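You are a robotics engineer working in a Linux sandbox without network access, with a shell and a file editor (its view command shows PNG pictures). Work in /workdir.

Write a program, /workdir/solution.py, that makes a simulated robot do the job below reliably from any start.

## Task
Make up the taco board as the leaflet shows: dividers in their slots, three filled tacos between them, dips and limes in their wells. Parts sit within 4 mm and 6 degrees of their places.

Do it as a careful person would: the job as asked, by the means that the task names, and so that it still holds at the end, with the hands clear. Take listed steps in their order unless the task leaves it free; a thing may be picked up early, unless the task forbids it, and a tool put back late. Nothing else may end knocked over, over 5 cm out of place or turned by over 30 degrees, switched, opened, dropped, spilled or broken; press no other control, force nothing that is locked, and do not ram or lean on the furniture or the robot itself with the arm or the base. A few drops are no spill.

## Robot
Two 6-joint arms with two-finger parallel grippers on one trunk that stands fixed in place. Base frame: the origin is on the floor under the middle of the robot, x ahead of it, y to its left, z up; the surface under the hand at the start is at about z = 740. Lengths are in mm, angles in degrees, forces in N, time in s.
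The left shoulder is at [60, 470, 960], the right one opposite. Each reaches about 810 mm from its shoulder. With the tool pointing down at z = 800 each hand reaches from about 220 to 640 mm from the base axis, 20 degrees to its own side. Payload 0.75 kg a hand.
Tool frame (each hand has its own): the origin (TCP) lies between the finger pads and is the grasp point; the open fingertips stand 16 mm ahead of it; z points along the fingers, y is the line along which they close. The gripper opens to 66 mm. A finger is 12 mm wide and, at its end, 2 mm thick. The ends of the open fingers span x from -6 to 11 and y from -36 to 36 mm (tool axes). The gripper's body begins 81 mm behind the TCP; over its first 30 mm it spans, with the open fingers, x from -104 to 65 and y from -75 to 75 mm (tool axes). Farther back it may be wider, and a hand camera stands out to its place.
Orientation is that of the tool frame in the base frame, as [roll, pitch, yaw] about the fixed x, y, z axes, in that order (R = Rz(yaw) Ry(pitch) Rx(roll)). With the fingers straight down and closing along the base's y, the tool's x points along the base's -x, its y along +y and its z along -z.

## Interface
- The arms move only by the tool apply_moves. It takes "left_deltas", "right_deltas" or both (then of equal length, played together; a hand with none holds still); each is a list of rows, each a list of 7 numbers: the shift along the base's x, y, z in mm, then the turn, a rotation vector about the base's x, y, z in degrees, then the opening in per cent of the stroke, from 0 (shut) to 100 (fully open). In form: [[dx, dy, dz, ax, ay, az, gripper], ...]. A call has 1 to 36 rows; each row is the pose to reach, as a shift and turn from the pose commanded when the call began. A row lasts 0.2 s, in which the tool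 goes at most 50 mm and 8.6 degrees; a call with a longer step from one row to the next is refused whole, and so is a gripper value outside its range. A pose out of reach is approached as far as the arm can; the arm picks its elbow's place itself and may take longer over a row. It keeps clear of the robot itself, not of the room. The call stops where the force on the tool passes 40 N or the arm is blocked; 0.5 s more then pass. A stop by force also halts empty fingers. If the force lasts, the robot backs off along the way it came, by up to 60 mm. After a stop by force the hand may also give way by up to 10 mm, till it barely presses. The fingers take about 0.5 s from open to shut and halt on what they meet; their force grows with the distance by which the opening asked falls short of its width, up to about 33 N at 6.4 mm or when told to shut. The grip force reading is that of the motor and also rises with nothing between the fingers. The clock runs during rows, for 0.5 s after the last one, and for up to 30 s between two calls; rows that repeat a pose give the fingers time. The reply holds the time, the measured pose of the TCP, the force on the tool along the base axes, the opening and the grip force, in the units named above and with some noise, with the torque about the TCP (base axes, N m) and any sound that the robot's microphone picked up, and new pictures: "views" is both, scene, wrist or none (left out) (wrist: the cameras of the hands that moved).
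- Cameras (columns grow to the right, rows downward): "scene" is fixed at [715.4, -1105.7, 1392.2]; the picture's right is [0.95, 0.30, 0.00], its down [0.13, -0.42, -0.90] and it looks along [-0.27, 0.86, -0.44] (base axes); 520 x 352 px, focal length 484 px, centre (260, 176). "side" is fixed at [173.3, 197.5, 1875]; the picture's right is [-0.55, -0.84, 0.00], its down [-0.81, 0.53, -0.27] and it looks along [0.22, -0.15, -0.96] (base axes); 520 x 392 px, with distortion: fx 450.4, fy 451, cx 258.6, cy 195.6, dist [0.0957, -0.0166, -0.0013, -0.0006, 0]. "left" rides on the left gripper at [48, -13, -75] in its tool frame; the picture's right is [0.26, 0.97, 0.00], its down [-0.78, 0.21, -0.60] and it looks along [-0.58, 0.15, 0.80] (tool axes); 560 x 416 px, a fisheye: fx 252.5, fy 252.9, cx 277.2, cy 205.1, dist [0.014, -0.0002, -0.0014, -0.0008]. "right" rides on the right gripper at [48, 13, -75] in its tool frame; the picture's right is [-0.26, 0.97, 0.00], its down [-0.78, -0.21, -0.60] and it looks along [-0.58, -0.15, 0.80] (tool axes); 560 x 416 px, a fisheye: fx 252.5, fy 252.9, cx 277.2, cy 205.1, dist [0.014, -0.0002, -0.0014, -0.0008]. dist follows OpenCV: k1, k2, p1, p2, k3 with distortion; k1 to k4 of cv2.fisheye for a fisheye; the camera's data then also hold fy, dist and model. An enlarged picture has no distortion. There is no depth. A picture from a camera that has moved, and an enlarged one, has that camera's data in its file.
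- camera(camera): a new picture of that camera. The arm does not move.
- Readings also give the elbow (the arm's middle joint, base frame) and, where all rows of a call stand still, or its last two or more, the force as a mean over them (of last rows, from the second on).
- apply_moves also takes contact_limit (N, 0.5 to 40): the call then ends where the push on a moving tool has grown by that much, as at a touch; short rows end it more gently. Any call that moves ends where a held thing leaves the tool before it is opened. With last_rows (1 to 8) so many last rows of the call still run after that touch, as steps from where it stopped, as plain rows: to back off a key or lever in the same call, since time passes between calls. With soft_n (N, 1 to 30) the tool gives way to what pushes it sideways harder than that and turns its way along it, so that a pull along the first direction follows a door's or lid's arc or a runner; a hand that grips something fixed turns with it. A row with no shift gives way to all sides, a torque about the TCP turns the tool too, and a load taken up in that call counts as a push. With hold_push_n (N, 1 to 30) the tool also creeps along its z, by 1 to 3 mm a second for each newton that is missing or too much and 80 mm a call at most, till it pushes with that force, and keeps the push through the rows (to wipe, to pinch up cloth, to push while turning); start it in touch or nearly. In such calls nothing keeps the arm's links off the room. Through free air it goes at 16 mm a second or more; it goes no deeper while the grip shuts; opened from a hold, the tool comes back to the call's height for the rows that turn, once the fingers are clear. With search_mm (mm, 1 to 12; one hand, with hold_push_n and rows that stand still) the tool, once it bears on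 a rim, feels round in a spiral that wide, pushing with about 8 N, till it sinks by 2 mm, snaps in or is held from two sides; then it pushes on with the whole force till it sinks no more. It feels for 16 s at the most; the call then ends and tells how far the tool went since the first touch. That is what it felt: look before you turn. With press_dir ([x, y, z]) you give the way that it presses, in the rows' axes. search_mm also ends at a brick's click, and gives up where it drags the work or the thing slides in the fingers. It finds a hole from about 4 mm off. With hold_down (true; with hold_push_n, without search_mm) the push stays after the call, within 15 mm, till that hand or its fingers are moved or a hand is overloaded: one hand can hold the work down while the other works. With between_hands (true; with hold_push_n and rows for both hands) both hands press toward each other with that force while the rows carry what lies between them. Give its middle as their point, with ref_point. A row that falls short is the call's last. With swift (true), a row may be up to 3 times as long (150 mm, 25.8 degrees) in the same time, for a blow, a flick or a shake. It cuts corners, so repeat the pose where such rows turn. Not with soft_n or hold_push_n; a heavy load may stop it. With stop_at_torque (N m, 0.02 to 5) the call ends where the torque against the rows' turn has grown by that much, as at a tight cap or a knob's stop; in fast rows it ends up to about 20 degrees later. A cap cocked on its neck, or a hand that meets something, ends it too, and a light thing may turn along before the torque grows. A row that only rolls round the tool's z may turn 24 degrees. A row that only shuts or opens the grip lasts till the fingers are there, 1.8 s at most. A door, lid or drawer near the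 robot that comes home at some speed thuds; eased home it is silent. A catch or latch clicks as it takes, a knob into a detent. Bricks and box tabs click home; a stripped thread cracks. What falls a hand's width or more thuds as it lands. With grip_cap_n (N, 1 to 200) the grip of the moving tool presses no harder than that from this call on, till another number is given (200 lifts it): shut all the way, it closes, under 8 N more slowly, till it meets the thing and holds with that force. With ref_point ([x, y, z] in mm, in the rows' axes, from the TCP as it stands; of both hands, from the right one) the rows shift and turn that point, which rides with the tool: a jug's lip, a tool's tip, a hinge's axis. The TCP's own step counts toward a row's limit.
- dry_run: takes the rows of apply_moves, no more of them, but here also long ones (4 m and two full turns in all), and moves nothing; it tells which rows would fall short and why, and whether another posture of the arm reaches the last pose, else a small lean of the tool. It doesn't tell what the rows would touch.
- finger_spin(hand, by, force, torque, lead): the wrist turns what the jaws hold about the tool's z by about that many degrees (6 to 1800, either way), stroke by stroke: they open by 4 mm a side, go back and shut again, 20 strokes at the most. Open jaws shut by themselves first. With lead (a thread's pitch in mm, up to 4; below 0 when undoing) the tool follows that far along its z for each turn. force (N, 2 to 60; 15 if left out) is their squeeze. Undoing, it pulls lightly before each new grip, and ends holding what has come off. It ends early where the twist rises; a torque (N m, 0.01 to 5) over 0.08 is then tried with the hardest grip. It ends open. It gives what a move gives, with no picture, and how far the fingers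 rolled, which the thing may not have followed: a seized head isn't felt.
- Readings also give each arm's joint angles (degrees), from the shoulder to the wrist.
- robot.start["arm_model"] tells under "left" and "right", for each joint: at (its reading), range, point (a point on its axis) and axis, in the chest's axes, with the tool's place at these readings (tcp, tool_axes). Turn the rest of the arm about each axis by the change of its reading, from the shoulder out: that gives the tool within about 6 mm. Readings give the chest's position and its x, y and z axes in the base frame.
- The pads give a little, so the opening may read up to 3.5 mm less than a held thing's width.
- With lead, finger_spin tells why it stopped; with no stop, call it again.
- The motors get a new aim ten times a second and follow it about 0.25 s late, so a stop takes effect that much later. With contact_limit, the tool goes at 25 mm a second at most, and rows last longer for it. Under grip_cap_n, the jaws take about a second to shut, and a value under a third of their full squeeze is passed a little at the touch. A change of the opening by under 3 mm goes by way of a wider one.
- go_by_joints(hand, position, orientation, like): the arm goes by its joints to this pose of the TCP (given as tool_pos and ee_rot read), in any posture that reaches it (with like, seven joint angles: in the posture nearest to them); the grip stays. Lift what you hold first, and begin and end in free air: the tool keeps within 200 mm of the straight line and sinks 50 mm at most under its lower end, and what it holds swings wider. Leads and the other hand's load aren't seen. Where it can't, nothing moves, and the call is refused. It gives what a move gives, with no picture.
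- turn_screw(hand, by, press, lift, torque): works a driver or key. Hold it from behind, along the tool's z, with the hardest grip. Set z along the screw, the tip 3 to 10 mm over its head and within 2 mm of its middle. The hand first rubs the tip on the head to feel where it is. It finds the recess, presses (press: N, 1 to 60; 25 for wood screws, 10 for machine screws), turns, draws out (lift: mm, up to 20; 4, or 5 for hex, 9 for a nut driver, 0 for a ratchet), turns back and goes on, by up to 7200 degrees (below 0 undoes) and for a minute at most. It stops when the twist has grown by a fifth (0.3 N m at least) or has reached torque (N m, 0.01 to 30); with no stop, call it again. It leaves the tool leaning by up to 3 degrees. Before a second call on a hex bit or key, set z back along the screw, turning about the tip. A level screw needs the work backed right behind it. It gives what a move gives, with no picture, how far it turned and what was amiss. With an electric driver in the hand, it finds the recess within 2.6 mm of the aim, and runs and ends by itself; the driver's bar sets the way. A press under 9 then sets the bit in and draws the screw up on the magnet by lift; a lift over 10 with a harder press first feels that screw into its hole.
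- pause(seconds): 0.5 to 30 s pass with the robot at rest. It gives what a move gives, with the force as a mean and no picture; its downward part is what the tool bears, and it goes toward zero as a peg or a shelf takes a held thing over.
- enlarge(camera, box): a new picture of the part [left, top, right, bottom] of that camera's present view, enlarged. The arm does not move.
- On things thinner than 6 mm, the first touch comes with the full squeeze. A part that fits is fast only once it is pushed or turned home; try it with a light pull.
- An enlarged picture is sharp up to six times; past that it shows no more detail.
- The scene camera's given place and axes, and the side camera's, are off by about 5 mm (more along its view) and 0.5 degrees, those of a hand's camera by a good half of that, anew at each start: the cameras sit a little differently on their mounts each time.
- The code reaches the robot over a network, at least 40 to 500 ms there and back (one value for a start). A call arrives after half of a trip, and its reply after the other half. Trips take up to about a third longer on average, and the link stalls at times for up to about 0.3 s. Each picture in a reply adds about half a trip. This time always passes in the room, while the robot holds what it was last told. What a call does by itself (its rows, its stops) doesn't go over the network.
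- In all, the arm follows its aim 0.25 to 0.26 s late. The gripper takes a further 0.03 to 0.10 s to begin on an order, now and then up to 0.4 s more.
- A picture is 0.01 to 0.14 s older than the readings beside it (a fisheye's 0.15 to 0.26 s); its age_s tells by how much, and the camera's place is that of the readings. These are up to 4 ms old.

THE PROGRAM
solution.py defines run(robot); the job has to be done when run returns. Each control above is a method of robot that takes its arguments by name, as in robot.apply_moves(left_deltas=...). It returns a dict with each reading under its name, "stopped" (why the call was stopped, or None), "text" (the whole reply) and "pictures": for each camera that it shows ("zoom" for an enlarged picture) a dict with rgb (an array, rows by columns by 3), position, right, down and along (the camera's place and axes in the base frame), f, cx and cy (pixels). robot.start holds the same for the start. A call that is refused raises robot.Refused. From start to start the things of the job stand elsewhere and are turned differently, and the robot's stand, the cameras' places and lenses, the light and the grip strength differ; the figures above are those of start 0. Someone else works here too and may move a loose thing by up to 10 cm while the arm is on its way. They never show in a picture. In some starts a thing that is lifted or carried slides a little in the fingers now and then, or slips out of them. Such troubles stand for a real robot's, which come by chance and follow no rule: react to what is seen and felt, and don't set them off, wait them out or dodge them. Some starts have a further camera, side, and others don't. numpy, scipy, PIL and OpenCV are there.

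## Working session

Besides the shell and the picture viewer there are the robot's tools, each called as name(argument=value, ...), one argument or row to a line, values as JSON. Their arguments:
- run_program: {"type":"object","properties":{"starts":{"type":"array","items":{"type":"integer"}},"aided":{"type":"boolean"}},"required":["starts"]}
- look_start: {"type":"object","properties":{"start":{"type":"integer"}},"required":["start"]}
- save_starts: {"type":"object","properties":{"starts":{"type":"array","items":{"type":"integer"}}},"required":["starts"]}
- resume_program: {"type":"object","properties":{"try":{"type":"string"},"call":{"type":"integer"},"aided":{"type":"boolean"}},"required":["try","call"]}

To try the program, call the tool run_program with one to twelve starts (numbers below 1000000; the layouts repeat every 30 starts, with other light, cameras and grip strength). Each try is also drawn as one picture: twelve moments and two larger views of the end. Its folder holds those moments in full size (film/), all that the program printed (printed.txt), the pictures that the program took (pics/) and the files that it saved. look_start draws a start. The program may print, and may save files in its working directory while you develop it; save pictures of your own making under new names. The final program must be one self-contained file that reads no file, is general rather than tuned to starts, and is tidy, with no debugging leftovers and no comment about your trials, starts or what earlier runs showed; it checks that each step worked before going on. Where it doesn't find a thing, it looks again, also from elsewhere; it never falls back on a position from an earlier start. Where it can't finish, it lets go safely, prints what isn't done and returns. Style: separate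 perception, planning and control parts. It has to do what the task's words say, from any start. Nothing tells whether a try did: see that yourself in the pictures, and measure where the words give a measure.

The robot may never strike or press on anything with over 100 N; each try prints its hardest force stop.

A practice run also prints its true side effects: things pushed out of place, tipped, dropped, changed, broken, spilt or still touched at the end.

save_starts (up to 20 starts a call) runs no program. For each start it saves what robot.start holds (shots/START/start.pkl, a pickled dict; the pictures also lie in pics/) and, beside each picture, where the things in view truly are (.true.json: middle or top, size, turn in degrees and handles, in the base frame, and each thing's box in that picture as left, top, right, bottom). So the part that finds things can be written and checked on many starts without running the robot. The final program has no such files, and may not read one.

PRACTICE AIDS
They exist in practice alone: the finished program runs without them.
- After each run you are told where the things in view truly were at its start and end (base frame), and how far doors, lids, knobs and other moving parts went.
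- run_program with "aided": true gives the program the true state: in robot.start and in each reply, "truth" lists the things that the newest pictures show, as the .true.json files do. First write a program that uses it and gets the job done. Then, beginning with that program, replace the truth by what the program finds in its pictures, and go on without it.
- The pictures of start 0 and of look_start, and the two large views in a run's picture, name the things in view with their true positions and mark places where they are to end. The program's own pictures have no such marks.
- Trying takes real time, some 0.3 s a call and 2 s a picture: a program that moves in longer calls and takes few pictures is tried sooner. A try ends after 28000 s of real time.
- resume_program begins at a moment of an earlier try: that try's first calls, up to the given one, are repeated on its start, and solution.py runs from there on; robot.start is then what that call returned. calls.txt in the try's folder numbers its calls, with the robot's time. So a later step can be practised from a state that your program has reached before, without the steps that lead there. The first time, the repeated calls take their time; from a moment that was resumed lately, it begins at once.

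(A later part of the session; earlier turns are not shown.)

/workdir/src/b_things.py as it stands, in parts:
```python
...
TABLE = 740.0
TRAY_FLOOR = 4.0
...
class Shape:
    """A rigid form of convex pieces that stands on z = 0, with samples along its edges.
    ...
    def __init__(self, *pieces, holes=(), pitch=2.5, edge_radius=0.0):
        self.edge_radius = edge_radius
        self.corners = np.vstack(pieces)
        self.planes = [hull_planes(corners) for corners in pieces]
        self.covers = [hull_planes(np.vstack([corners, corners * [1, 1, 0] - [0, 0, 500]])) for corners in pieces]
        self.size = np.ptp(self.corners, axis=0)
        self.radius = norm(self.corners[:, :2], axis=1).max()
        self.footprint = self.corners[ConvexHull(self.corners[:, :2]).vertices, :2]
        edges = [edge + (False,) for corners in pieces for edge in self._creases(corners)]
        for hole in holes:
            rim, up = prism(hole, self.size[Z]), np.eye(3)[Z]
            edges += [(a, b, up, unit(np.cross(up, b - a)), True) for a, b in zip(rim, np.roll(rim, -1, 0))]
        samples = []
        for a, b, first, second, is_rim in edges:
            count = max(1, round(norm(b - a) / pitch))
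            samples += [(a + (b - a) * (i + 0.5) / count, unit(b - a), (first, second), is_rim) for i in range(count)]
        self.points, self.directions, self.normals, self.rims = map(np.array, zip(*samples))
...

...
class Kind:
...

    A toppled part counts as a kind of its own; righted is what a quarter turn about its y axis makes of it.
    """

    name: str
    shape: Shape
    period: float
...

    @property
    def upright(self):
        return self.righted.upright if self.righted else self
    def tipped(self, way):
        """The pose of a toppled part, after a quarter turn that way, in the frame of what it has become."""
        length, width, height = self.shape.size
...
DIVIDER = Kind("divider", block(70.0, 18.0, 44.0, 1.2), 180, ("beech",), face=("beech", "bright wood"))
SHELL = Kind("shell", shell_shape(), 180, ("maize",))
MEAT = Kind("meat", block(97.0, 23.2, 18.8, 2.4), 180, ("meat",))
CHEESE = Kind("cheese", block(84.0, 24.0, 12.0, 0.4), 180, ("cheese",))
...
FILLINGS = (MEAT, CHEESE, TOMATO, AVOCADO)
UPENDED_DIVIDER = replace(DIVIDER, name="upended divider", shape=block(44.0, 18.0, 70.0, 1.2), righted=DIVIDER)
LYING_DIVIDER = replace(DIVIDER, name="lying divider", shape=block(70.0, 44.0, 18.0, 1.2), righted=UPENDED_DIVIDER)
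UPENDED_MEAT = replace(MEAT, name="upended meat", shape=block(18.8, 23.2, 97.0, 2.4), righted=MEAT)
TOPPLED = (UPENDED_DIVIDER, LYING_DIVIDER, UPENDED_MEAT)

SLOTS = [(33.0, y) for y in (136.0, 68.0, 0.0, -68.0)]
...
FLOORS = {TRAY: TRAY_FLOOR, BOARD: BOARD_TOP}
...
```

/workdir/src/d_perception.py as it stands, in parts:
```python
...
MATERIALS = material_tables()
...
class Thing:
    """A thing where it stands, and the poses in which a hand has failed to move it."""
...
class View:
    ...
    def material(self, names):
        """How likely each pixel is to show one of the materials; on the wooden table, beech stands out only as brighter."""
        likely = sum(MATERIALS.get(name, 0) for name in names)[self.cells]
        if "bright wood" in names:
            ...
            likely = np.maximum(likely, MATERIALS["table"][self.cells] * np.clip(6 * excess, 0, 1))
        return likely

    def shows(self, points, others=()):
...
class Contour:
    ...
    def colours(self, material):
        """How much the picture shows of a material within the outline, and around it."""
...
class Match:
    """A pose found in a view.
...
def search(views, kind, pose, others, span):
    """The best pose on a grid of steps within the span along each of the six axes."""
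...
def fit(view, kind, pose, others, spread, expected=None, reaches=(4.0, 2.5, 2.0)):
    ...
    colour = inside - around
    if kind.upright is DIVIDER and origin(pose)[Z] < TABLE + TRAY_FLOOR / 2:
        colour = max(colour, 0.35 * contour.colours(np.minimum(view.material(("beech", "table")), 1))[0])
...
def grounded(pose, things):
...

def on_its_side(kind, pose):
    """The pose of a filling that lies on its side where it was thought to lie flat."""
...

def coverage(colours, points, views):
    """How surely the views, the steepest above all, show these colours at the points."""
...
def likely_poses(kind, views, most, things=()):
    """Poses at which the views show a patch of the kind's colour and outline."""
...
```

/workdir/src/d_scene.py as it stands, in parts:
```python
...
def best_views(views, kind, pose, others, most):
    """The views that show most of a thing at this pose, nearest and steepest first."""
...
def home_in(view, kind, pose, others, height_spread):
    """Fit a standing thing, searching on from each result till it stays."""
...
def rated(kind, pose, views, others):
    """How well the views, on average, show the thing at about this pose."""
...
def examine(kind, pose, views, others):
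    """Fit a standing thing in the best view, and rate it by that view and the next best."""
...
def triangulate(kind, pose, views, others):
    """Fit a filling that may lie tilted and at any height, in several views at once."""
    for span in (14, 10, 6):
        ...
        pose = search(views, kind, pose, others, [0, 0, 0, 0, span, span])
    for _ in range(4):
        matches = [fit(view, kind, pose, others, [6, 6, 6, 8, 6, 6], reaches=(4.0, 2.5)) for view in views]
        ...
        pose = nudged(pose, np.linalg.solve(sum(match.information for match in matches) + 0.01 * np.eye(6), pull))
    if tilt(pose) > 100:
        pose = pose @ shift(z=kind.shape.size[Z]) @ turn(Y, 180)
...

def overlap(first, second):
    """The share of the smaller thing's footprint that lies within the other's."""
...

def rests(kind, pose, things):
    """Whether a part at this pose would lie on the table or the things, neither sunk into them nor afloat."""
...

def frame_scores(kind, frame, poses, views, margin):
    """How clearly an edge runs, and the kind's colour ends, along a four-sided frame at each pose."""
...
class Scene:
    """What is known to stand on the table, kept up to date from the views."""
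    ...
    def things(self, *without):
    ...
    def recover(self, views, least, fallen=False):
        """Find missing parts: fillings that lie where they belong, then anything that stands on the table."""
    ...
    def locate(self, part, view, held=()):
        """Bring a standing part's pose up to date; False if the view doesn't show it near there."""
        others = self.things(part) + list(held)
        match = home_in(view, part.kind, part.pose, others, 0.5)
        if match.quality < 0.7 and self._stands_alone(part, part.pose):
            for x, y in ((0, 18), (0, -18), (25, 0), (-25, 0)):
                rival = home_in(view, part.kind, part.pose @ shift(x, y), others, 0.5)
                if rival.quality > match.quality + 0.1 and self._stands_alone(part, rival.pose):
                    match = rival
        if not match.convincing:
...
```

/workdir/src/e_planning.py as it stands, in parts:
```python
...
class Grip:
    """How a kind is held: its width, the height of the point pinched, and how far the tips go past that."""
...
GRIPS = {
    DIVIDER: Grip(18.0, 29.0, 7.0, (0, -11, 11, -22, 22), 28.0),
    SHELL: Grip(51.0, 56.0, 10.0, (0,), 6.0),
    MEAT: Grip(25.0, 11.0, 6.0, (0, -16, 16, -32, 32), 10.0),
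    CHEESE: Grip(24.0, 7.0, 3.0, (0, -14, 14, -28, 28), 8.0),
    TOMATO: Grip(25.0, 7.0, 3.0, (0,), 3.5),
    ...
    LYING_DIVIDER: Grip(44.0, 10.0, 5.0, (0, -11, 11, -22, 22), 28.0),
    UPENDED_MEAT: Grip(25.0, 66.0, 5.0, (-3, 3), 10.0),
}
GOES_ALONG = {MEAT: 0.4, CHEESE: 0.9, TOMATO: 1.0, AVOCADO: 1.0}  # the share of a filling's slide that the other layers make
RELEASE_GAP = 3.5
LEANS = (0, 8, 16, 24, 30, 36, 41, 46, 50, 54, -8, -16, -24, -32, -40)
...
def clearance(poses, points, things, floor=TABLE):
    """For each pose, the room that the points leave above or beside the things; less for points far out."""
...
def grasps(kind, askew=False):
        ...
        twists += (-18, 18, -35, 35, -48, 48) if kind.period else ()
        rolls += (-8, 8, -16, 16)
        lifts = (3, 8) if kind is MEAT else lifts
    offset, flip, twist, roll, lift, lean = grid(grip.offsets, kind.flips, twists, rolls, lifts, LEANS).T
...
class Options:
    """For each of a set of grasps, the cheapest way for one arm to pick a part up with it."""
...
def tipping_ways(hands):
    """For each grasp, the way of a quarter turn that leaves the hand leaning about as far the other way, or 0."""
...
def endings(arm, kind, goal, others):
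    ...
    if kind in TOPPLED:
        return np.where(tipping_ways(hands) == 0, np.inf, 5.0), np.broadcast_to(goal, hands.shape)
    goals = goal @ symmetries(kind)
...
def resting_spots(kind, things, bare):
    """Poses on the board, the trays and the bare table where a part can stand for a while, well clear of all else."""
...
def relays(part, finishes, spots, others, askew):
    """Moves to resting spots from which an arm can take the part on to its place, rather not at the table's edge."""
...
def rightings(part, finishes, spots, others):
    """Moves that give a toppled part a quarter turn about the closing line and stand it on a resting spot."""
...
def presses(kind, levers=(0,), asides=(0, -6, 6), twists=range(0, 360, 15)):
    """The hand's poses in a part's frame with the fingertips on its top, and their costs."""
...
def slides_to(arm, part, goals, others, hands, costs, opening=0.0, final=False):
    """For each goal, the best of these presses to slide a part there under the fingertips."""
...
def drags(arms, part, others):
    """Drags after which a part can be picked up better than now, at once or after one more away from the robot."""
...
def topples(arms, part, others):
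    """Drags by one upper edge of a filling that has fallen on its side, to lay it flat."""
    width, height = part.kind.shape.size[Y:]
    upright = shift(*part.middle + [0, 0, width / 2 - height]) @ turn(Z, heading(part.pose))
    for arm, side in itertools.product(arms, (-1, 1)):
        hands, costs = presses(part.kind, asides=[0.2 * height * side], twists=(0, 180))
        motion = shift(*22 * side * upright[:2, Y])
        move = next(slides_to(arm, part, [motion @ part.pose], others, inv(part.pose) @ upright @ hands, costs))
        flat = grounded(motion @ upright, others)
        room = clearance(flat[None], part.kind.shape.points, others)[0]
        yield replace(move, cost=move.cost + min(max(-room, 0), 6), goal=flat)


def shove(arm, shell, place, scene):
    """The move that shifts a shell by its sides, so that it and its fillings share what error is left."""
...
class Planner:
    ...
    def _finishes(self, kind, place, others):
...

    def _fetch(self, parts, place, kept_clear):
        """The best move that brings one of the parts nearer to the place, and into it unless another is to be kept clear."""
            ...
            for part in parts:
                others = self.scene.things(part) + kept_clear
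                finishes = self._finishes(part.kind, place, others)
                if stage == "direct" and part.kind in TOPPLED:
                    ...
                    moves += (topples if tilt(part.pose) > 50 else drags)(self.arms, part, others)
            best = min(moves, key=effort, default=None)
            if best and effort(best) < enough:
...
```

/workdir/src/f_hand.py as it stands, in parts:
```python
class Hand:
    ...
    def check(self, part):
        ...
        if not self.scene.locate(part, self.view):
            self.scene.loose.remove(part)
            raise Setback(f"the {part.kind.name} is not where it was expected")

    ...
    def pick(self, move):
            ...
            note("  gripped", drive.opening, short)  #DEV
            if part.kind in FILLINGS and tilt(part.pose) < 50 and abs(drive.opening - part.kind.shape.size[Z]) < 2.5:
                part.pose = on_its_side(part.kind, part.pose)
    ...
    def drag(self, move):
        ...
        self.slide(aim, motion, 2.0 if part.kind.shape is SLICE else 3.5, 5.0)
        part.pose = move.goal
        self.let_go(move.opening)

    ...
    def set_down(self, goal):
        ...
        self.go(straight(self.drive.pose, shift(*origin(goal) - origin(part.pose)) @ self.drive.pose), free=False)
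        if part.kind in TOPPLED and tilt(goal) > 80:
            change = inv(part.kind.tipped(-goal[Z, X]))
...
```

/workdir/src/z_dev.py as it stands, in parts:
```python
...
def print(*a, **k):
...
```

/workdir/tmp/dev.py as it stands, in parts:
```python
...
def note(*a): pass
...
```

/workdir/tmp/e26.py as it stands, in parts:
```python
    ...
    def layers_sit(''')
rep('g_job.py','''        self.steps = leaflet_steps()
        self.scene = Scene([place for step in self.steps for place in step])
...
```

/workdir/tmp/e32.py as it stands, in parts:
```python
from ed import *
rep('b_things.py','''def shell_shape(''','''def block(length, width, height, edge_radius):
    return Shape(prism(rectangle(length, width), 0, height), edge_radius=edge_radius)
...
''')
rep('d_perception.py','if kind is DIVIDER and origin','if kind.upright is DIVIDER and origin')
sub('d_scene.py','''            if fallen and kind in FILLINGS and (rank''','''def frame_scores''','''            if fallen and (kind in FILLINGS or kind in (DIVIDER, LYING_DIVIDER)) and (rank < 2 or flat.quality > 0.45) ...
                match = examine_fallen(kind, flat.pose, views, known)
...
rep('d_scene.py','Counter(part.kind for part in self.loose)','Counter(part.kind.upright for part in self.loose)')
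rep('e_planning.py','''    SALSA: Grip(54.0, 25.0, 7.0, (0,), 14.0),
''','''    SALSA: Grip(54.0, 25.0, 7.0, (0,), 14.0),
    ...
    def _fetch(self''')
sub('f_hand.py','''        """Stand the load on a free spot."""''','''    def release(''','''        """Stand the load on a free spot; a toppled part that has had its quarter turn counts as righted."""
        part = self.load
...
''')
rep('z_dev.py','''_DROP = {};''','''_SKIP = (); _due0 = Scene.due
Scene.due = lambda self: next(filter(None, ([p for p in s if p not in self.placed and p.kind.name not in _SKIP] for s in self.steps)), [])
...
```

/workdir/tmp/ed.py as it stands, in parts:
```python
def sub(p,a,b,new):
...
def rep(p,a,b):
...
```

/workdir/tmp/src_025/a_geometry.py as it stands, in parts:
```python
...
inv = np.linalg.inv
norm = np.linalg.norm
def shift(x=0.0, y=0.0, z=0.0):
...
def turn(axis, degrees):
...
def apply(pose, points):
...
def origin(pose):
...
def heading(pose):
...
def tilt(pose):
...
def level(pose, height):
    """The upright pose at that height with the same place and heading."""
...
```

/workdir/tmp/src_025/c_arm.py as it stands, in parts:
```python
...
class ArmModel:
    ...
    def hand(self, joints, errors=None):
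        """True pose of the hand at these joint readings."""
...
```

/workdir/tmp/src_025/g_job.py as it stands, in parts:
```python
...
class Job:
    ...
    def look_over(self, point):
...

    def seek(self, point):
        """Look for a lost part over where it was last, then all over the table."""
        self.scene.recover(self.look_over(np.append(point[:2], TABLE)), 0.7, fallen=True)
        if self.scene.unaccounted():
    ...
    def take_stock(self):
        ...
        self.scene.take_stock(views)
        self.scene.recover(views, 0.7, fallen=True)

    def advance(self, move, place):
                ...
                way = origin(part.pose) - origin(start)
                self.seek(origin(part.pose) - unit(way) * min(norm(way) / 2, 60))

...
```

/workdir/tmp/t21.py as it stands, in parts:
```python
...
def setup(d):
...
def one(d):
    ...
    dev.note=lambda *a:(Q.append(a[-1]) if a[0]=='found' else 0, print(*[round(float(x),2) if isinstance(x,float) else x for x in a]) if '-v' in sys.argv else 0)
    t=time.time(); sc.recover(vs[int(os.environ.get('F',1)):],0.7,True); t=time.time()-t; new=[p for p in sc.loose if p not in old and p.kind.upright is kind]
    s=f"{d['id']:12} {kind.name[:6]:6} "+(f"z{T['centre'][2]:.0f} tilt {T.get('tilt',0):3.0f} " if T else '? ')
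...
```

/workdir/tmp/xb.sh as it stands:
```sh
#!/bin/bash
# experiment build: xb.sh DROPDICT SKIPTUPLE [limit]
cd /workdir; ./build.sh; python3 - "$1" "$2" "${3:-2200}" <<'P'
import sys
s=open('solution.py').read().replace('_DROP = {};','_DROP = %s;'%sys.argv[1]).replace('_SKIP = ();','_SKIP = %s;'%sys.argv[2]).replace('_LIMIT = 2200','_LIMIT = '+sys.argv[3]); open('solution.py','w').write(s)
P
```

View /workdir/tmp/a.png

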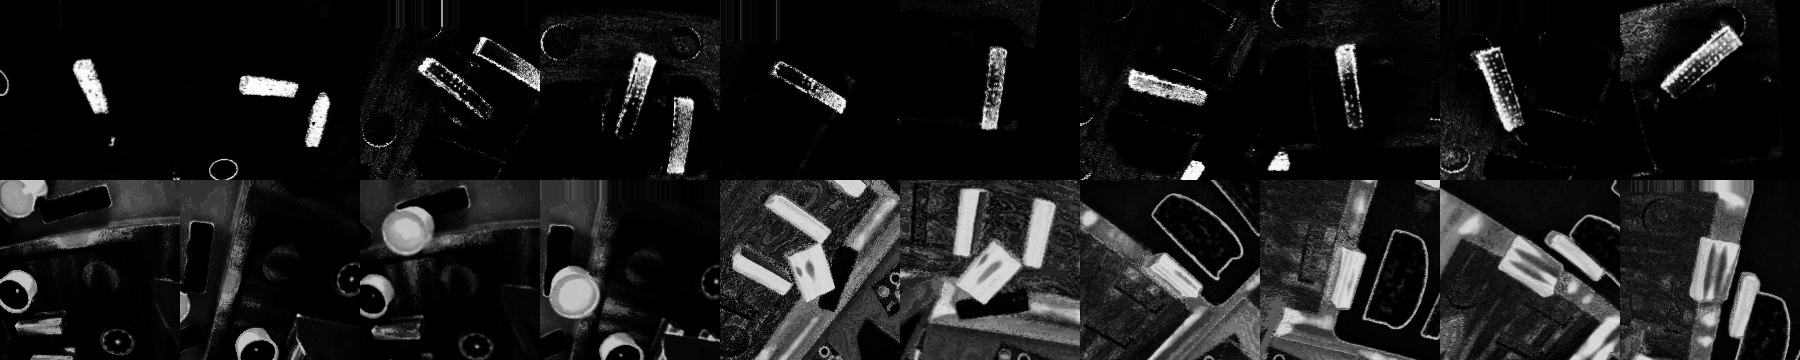

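```bash
cd /workdir && cp -r src tmp/src_026 && cat > tmp/e33.py <<'E'
from ed import *
rep('b_things.py','''        self.edge_radius = edge_radius
''','''        self.pieces, self.edge_radius = pieces, edge_radius
''')
rep('b_things.py','righted is what a quarter turn about its y axis makes of it.','righted is what a quarter turn makes of it.')
rep('b_things.py','''        """The pose of a toppled part, after a quarter turn that way, in the frame of what it has become."""''','''        """The pose of a toppled part, after a quarter turn that way about y, in the frame of what it has become."""''')
rep('b_things.py','''    @property
    def flips''','''    def on_its_side(self, roll=90.0, period=180):
        pieces = [apply(turn(X, -roll), corners) for corners in self.shape.pieces]
        low, high = np.vstack(pieces).min(0), np.vstack(pieces).max(0)
        shape = Shape(*[corners - [0, (low + high)[Y] / 2, low[Z]] for corners in pieces], edge_radius=self.shape.edge_radius)
        return replace(self, name=self.name + " on its side", shape=shape, period=period, righted=self)

    @property
    def flips''')
rep('b_things.py','''TOPPLED = (UPENDED_DIVIDER, LYING_DIVIDER, UPENDED_MEAT)
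''','''ON_SIDE = {kind: kind.on_its_side() for kind in FILLINGS} | {SHELL: SHELL.on_its_side(83.0, 360)}
TURNABLE = (UPENDED_DIVIDER, LYING_DIVIDER, UPENDED_MEAT)
TOPPLED = (*TURNABLE, *ON_SIDE.values())
''')
rep('b_things.py','180, ("meat",))','180, ("meat",), face=("meat", "speckles"))')
sub('d_perception.py','def on_its_side(','def coverage','')
sub('d_perception.py','''        """How likely each pixel is to show one of the materials; on''','''        likely = sum''','''        """How likely each pixel is to show one of the materials.

        On the wooden table, beech stands out only as brighter; in a glare, meat differs from walnut only by its speckles.
        """
''')
rep('d_perception.py','''        return likely
''','''        if "speckles" in names:
            excess = abs(self.tones[..., 0] - cv2.medianBlur(self.tones[..., 0].copy(), 5))
            brown = np.minimum(sum(MATERIALS[name] for name in ("meat", "walnut", "plastic")), 1)[self.cells]
            likely = np.maximum(likely, brown * np.clip(100 * cv2.blur(np.minimum(excess, 0.04), (7, 7)) - 0.8, 0, 1))
        return likely
''')
sub('d_scene.py','''    """Fit a filling that may lie tilted''','''    for _ in range(4):''','''    """Fit a part that may lie tilted and at any height, in several views at once."""
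    for span in (14, 10, 6):
        pose = search(views, kind, pose, others, [span, span, span, 0, 0, 0])
        pose = search(views, kind, pose, others, [0, 0, 0, span, span, span * bool(kind.period)])
''')
sub('d_scene.py','''    if tilt(pose) > 100:''','''def overlap(''','''    return rated(kind, pose, views, others) if tilt(pose) < 52 else Match(pose)


def examine_fallen(kind, pose, views, others):
    """Fit a part near a standing pose, as it may have come to lean on something."""
    views, middle = best_views(views, kind, pose, (), 3), shift(z=kind.shape.size[Z] / 2)
    if len(views) < 2:
        return Match(pose)
    return max((triangulate(kind, shift(z=rise) @ pose @ middle @ turn(X, roll) @ inv(middle), views, others)
                for rise, roll in ((8, 0), (42, 0), (8, -33), (8, 33))), key=lambda match: match.quality)


''')
sub('d_scene.py','''def rests(''','''def frame_scores''','''def rests(part, things):
    """Whether a part would lie on the table or the things, neither afloat nor sunk deeper than it may have pushed them."""
    return -20 < clearance(part.pose[None], part.kind.shape.points * [1, 1, 0.3], things)[0] < 8


def sightings_of(kind, count, views, known, fallen):
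    """Parts of a kind that the views may show, each with its quality, less a little for an unusual posture."""
    doubt, tries = 0.06 * (kind in TOPPLED), 0
    twins = [thing for thing in known if thing.kind.upright is kind.upright]
    for pose in likely_poses(kind, views, 2 * (count + fallen * len(twins)) + 7, known):
        if any(overlap(Thing(kind, pose), twin) > 0.5 for twin in twins):
            continue
        tries += 1
        for flip in kind.flips:
            flat = examine(kind, pose @ turn(Z, flip), views, known)
            yield flat.quality - doubt, Thing(kind, level(flat.pose, origin(pose)[Z]) if fallen else grounded(flat.pose, known))
            if fallen and (tries < 3 or flat.quality > 0.55):
                match = examine_fallen(kind, flat.pose, views, known)
                lying = grounded(match.pose, known)
                note("  fallen", kind.name, origin(match.pose), tilt(match.pose), match.support, match.colour, "flat", flat.quality)  #DEV
                if tilt(match.pose) < 10 and abs(origin(match.pose) - origin(lying))[Z] < 6:
                    yield match.quality - doubt - 0.04, Thing(kind, lying)
                elif rests(Thing(kind, match.pose), known):
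                    yield match.quality - doubt - 0.08, Thing(kind, match.pose)


def detect(wanted, views, known, least, fallen=False):
    """Parts beside the known things, or fallen on to them, best first, of each kind as many as are wanted at most."""
    kinds = set(wanted) | {kind for kind in TOPPLED if fallen and kind.upright in wanted}
    sightings = [sighting for kind in kinds for sighting in sightings_of(kind, wanted.count(kind), views, known, fallen)]
    found, wanted = [], list(wanted)
    for quality, part in sorted(sightings, key=lambda sighting: -sighting[0]):
        rivals = [other for other in known + found
                  if other.kind not in FLOORS and (not fallen or part.kind.colours[0] in other.kind.colours)]
        if part.kind.upright in wanted and quality > least and all(overlap(part, other) < 0.2 + 0.2 * fallen for other in rivals):
            wanted.remove(part.kind.upright)
            found.append(part)
            note("found", part.kind.name, origin(part.pose), heading(part.pose), tilt(part.pose), quality)  #DEV
    return found


''')
rep('e_planning.py','''    UPENDED_MEAT: Grip(25.0, 66.0, 5.0, (-3, 3), 10.0),
}
''','''    UPENDED_MEAT: Grip(25.0, 66.0, 5.0, (-3, 3), 10.0),
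}
GRIPS |= {ON_SIDE[kind]: replace(GRIPS[kind], width=22.0 if kind is MEAT else 12.0, height=18.0) for kind in FILLINGS}
''')
rep('e_planning.py','np.where(tipping_ways(hands) == 0, np.inf, 5.0)','np.where((tipping_ways(hands) == 0) & (kind in TURNABLE), np.inf, 5.0)')
sub('e_planning.py','''    width, height = part.kind.shape.size[Y:]
    upright''','''def shove(arm''','''    for arm, side in itertools.product(arms, (-1, 1)):
        hands, costs = presses(part.kind, asides=[0.2 * part.kind.shape.size[Y] * side], twists=(0, 180))
        move = next(slides_to(arm, part, [part.pose @ shift(y=22 * side)], others, hands, costs))
        flat = grounded(move.goal, others)
        room = clearance(flat[None], part.kind.righted.shape.points, others)[0]
        yield replace(move, cost=move.cost + min(max(-room, 0), 12), goal=flat)


''')
sub('e_planning.py','''                finishes = self._finishes(part.kind, place, others)''','''            best = min(moves, key=effort''','''                moves += self._moves(stage, part, place, others)
''')
rep('e_planning.py','''    def _fetch(self''','''    def _moves(self, stage, part, place, others):
        kind, bare = part.kind, self.scene.bare
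        if kind not in GRIPS:
            return []
        if stage == "drag":
            return drags(self.arms, part, others) if kind in (*FILLINGS, LYING_DIVIDER) else []
        if stage != "direct":
            return relays(part, self._finishes(kind, place, others), resting_spots(kind, others, bare), others, stage == "askew")
        if kind in TURNABLE:
            return rightings(part, self._finishes(kind.righted, place, others), resting_spots(kind.righted, others, bare), others)
        if kind in TOPPLED:
            return topples(self.arms, part, others)
        return [Options(arm, part, others).move(*finish, True) for arm, finish in self._finishes(kind, place, others).items()]

    def _fetch(self''')
rep('e_planning.py','''                others = self.scene.things(part) + kept_clear
                moves += self._moves(stage, part, place, others)''','''                moves += self._moves(stage, part, place, self.scene.things(part) + kept_clear)''')
sub('f_hand.py','''            if part.kind in FILLINGS and tilt(part.pose) < 50''','''                self.scene.loose.remove(part)
                self.load''','''            felt = next((kind for kind in (ON_SIDE[MEAT], MEAT) if abs(drive.opening - kind.shape.size[Y]) < 2.5), None)
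            if felt and part.kind in (ON_SIDE[MEAT], MEAT) and part.kind is not felt:
                part.kind = felt
            elif grip.width - 7 < drive.opening < (move.opening if askew else grip.width + 4):
''')
rep('f_hand.py','''        part.pose = move.goal
''','''        part.kind, part.pose = part.kind.righted if part.kind in ON_SIDE.values() else part.kind, move.goal
''')
rep('f_hand.py','if part.kind in TOPPLED and tilt(goal)','if part.kind in TURNABLE and tilt(goal)')
E
cd tmp && python3 e33.py && cd .. && export OMP_NUM_THREADS=1 && sed -i 's/,0.7,True); t=time/,0.6,True); t=time/' tmp/t21.py && F=0 python3 tmp/t21.py 0 | sed 's/  */ /g; s/tilt //g; s/\[ /[/'
```

```text
020_34:191 cheese z52 180 -> cheese on 0 [359 208 724] q0.60 3s
020_48:175 meat z774 24 -> meat 26 [0 4 -2] q1.07 5s
020_48:317 cheese z764 0 -> cheese 0 [132 -187 -14] q1.29 1s
020_62:224 cheese z761 0 -> cheese 0 [126 -166 -11] q1.48 18s
022_35:173 meat z752 90 -> meat on i 0 [-5 -3 0] q1.07 13s
022_49:135 meat z750 180 -> meat 0 [7 5 -1] q1.27 4s
022_49:194 meat z777 180 -> meat 0 [8 4 0] q0.00 0s
022_49:273 meat z774 180 -> meat 0 [9 4 -1] q1.22 7s
022_49:323 meat z779 90 -> meat on i 0 [10 6 -3] q0.70 9s
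022_51:145 meat z750 0 -> meat 0 [7 -2 -1] q1.19 9s
022_51:255 cheese z770 0 -> cheese 0 [7 -5 0] q1.42 9s
022_51:286 cheese z770 0 -> cheese 0 [6 -5 0] q1.49 7s
022_51:316 cheese z756 9 -> cheese 10 [-1 0 9] q1.28 4s
022_51:453 avocad z750 0 -> avocado s 5 [3 -6 -7] q1.21 3s
022_51:502 avocad z748 0 -> avocado s 0 [3 1 -2] q1.23 7s
022_51:567 tomato z805 0 -> tomato sl 0 [-99 -185 -35] q1.32 8s
022_54:116 meat z750 0 -> meat 0 [2 4 -1] q0.87 8s
022_54:128 meat z776 90 -> meat on i 0 [1 4 0] q1.12 7s
022_54:140 meat z754 0 -> meat 0 [4 5 -1] q1.07 8s
022_54:153 meat ? -> meat 0 [383 17 749] q1.15 5s
022_56:123 meat z774 0 -> meat 0 [2 4 -1] q1.20 6s
022_56:146 meat z775 2 -> meat 0 [2 2 -2] q1.14 10s
022_58:113 meat z754 0 -> meat 0 [-2 3 -1] q1.09 13s
022_58:149 meat z779 90 -> meat on i 0 [1 4 -3] q0.71 9s
022_58:184 cheese z750 0 -> cheese 0 [-76 468 -4] q0.79 4s
022_58:240 meat z774 0 -> meat 0 [-2 1 -1] q1.17 7s
022_58:252 meat z779 90 -> meat on i 0 [-2 1 -3] q0.84 8s
024_300:332 cream ? -> cream dip 0 [728 -229 757] q1.17 2s
024_304:152 meat ? -> upended m 0 [602 73 812] q1.11 3s
024_319:130 meat ? -> meat 0 [570 -110 753] q1.11 11s
025_311:124 meat ? -> meat 0 [359 108 773] q1.06 7s
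025_317:77 divide ? -> lying div 0 [452 87 773] q1.18 4s
025_318:227 cheese ? -> cheese 0 [330 83 746] q1.53 11s
026_20:70 divide z753 90 -> lying div 0 [-1 -5 0] q1.11 4s
026_20:161 salsa ? -> salsa dip 0 [670 -119 757] q1.09 3s
026_20:184 cream ? -> cream dip 0 [470 -195 761] q1.12 1s
026_20:196 cream ? -> cream dip 18 [481 -58 768] q0.91 2s
026_20:226 cream ? -> cream dip 1 [453 -8 775] q1.06 2s
026_21:35 divide z763 31 -> lying div 0 [13 -9 -14] q0.66 5s
026_21:60 divide z763 31 -> divider 0 [-95 17 3] q1.31 6s
026_22:35 divide z766 0 -> divider 0 [-1 -1 0] q1.01 8s
026_22:46 divide z773 90 -> lying div 0 [1 -1 0] q0.86 5s
026_22:59 divide z773 90 -> lying div 0 [2 0 0] q0.92 5s
026_22:118 divide z766 0 -> divider 0 [1 -1 0] q1.08 5s
026_22:129 divide z766 0 -> divider 0 [0 -1 0] q1.13 9s
026_22:140 divide z766 0 -> divider 0 [0 -3 0] q1.15 11s
026_22:165 divide z786 0 -> divider 0 [2 -1 0] q0.96 4s
026_22:187 divide z773 90 -> lying div 0 [2 0 0] q0.81 5s
026_23:35 divide z766 0 -> divider 0 [-3 5 0] q1.05 4s
026_23:46 divide z766 0 -> divider 0 [-1 6 0] q1.14 7s
026_23:57 divide z765 51 -> lying div 40 [-1 6 1] q0.71 3s
```

```bash
cd /workdir && cat > tmp/e34.py <<'E'
from ed import *
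rep('d_perception.py','if kind.upright is DIVIDER and origin(pose)[Z] < TABLE + TRAY_FLOOR / 2:','if kind.upright is DIVIDER:')
sub('d_scene.py','''def rests(''','''def detect(''','''def oddness(part, things):
    """How much it tells against a sighting that the part would be toppled, sunk into a tray or the board, or afloat."""
    pose, points = part.pose[None], part.kind.shape.points
    sunk = -clearance(pose, points * [1, 1, 0.4], [thing for thing in things if thing.kind in FLOORS])[0]
    return 0.06 * (part.kind in TOPPLED) + 0.008 * max(sunk - 4, 0) + 0.03 * max(clearance(pose, points, things)[0] - 5, 0)


def sightings_of(kind, count, views, known, fallen):
    """Parts of a kind that the views may show, each with its quality."""
    twins = [thing for thing in known if thing.kind.upright is kind.upright]
    poses = [pose for pose in likely_poses(kind, views, 2 * (count + len(twins)) + 7, known)
             if all(overlap(Thing(kind, pose), twin) < 0.5 for twin in twins)]
    for (rank, pose), flip in itertools.product(enumerate(poses), kind.flips):
        flat = examine(kind, pose @ turn(Z, flip), views, known)
        yield flat.quality, Thing(kind, grounded(flat.pose, known))
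        if fallen and (rank < 2 or flat.quality > 0.55):
            match = examine_fallen(kind, flat.pose, views, known)
            lying = grounded(match.pose, known)
            note("  fallen", kind.name, origin(match.pose), tilt(match.pose), match.support, match.colour, "flat", flat.quality)  #DEV
            if tilt(match.pose) < 10 and -12 < origin(match.pose)[Z] - origin(lying)[Z] < 6:
                yield match.quality - 0.04, Thing(kind, lying)
            else:
                yield match.quality - 0.07, Thing(kind, match.pose)


''')
rep('d_scene.py','''    sightings = [sighting for kind in kinds for sighting in sightings_of(kind, wanted.count(kind), views, known, fallen)]
''','''    sightings = [(quality - (oddness(part, known) if fallen else 0), part) for kind in kinds
                 for quality, part in sightings_of(kind, wanted.count(kind), views, known, fallen)]
''')
E
cd tmp && python3 e34.py && cd .. && export OMP_NUM_THREADS=1 && F=0 python3 tmp/t21.py -p 020_34 020_48:175 022_35 022_49:323 022_51:316 022_51:453 022_54:128 022_58:149 022_58:252 311:124 026_20:196 026_20:226 026_21:35 026_22:187 026_23:57| sed 's/  */ /g; s/tilt //g; s/\[ /[/g'
cat > tmp/t24.py <<'E'
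from t21 import *
for a in ('020_48:175','022_51:316','026_20:196','026_20:226','026_21:35','026_23:57'):
    d=next(d for d in D if a in d['id']); arms,sc,vs,kind,T=setup(d); old=list(sc.loose); sc.recover(vs[1:],0.6,True)
    for p in sc.loose:
        if p not in old:
            o=sc.things(p); h=home_in(vs[0],p.kind,p.pose,o,0.5); m=triangulate(p.kind,p.pose,vs[:1],o); c=T['centre'] if T else 0
            print(a,T and T.get('tilt'),p.kind.name,round(tilt(p.pose)),(p.middle-c).round(),'%.2f'%h.support,'->',round(tilt(m.pose)),(Thing(p.kind,m.pose).middle-c).round(),'%.2f share %.2f'%(m.support,m.share))
E
python3 tmp/t24.py
```

```text
020_34:191 cheese z52 180 -> cheese on 0 [359 208 724] q0.60 | carry 16 [-35 -8 -36] 3s
020_48:175 meat z774 24 -> meat 26 [0 4 -2] q1.08 | carry 7 [0 0 -24] 5s
022_35:173 meat z752 90 -> meat on i 0 [-5 -3 0] q1.07 | drag 1 [0 0 0] 12s
022_49:323 meat z779 90 -> meat on i 0 [10 6 -3] q0.70 | carry 8 [180 0 -16] 9s
022_51:316 cheese z756 9 -> cheese 9 [-1 0 9] q1.25 | carryF 5 [180 0 -46] 4s
022_51:453 avocad z750 0 -> avocado s 0 [4 -7 0] q1.25 | carryF 6 [0 0 -41] 3s
022_54:128 meat z776 90 -> meat on i 0 [1 4 0] q1.12 | drag 3 [180 0 -8] 8s
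022_58:149 meat z779 90 -> meat on i 0 [1 4 -3] q0.71 | carry 9 [-18 0 0] 9s
022_58:252 meat z779 90 -> meat on i 0 [-2 1 -3] q0.84 | carry 21 [-18 -8 -30] 8s
025_311:124 meat ? -> meat 0 [359 108 773] q1.06 | carryF 4 [180 0 -8] 7s
026_20:196 cream ? -> cream dip 18 [481 -58 768] q0.92 | carryF 1 [45 0 -24] 2s
026_20:226 cream ? -> cream dip 1 [453 -8 775] q1.07 | carryF 0 [-45 0 -16] 2s
026_21:35 divide z763 31 -> upended d 9 [-122 176 -14] q0.95 | carry 10 [-162 8 -16] 7s
026_22:187 divide z773 90 -> lying div 0 [2 0 0] q0.86 | carry 9 [-162 0 -8] 5s
026_23:57 divide z765 51 -> upended d 10 [-46 228 -11] q0.84 | carry 11 [18 -8 8] 4s
020_48:175 24 meat 25 [ 1.  4. -2.] 0.51 -> 26 [ 11.  -5. -18.] 0.62 share 0.22
022_51:316 9 cheese 9 [-1. -0.  9.] 0.00 -> 9 [-1. -0.  9.] 0.00 share 0.00
026_20:196 None cream dip 19 [481. -58. 768.] 0.57 -> 17 [482. -58. 767.] 0.65 share 0.92
026_20:226 None cream dip 3 [452.  -8. 777.] 0.40 -> 3 [454.  -8. 773.] 0.57 share 1.00
026_21:35 31 upended divider 9 [-122.  176.  -14.] 0.00 -> 9 [-122.  176.  -14.] 0.00 share 0.00
026_23:57 51 upended divider 10 [-46. 228. -11.] 0.50 -> 20 [-62. 220. -12.] 0.31 share 0.21
```

View /workdir/tmp/a.png

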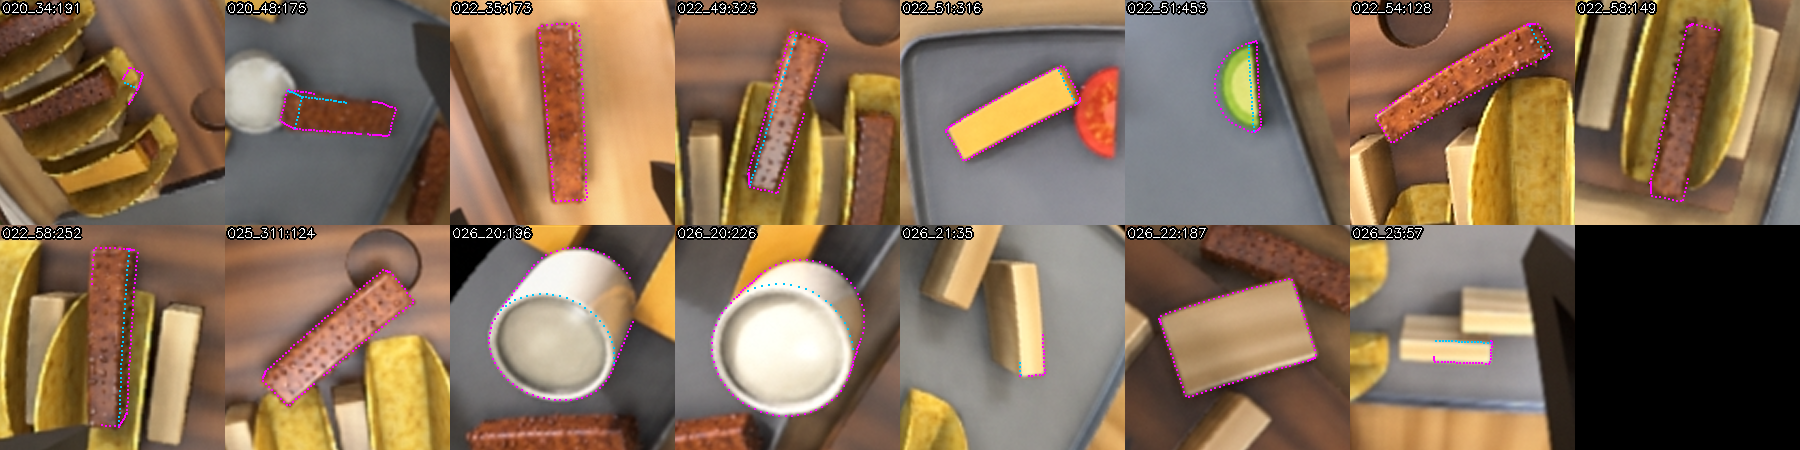

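```bash
cd /workdir && cat > tmp/e35.py <<'E'
from ed import *
rep('d_perception.py','''    @property
    def convincing''','''    @property
    def credit(self):
        """The quality for a thing that isn't expected here, and so has to show for the most part."""
        return self.quality - 1.5 * max(0.55 - self.share, 0)

    @property
    def convincing''')
rep('d_scene.py','yield flat.quality, Thing','yield flat.credit, Thing')
rep('d_scene.py','yield match.quality - 0.04','yield match.credit - 0.04')
rep('d_scene.py','yield match.quality - 0.07','yield match.credit - 0.07')
rep('d_scene.py','''        others = self.things(part) + list(held)
        match = home_in(view, part.kind, part.pose, others, 0.5)
''','''        others = self.things(part) + list(held)
        if tilt(part.pose) > 5:
            leaning = triangulate(part.kind, part.pose, [view], others)
            if leaning.share > 0.6 and leaning.support > max(home_in(view, part.kind, part.pose, others, 0.5).support + 0.04, 0.4):
                part.pose = leaning.pose
        match = home_in(view, part.kind, part.pose, others, 0.5)
''')
rep('g_job.py','''    def seek(self, point):
        """Look for a lost part over where it was last, then all over the table."""
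        self.scene.recover(self.look_over(np.append(point[:2], TABLE)), 0.7, fallen=True)''','''    def seek(self, point, last_view):
        """Look for a lost part over where it was last, then all over the table."""
        self.scene.recover([last_view] + self.look_over(np.append(point[:2], TABLE)), 0.66, fallen=True)''')
rep('g_job.py','self.scene.recover(views, 0.7, fallen=True)','self.scene.recover(views, 0.66, fallen=True)')
rep('g_job.py','min(norm(way) / 2, 60))','min(norm(way) / 2, 60), hand.view)')
E
cd tmp && python3 e35.py && cd .. && export OMP_NUM_THREADS=1 && F=0 python3 tmp/t21.py -p 020_34 020_48:175 022_49:323 022_58:149 022_58:252 026_21:35 026_23:57| sed 's/  */ /g; s/tilt //g; s/\[ /[/g'; F=0 python3 tmp/t21.py -v 026_21:35 | grep -E '\[5[0-9][0-9]\.'
```

```text
020_34:191 cheese z52 180 -> NONE 3s
020_48:175 meat z774 24 -> meat 26 [0 4 -2] q1.08 | carry 7 [0 0 -24] 5s
022_49:323 meat z779 90 -> meat on i 0 [10 6 -3] q0.70 | carry 8 [180 0 -16] 9s
022_58:149 meat z779 90 -> meat on i 0 [1 4 -3] q0.71 | carry 9 [-18 0 0] 8s
022_58:252 meat z779 90 -> meat on i 0 [-2 1 -3] q0.84 | carry 21 [-18 -8 -30] 7s
026_21:35 divide z763 31 -> divider 36 [8 -7 -1] q0.74 | carry 8 [0 8 0] 6s
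026_23:57 divide z765 51 -> lying div 40 [-1 6 1] q0.75 | drag 5 [-90 0 32] 3s
  fallen divider [528.08 250.87 744.15] 36.32 0.56 0.35 flat 0.61
  fallen lying divider [531.2  276.97 754.43] 36.94 0.38 0.25 flat 0.72
found divider [528.08 250.87 744.15] -0.97 36.32 0.74
```

```bash
cd /workdir && cat > tmp/e36.py <<'E'
from ed import *
rep('e_planning.py','''        rolls += (-8, 8, -16, 16)
''','''        rolls += (-8, 8, -16, 16) + ((-25, 25) if kind.upright is DIVIDER else ())
''')
sub('z_dev.py','_SKIP = ();','_DROP = {};','''_STEPS = range(6);
Scene.due = lambda self: next(filter(None, ([p for p in self.steps[i] if p not in self.placed] for i in _STEPS)), [])
''')
E
cd tmp && python3 e36.py && cd .. && sed -i "s/'_SKIP = ();','_SKIP = %s;'/'_STEPS = range(6);','_STEPS = %s;'/" tmp/xb.sh && tmp/xb.sh "{'divider':0.25,'shell':0.5,'lime':0.55,'salsa dip':.35,'cream dip':.35}" "(5,0,1)" 1300
```

```text
2365 solution.py
```

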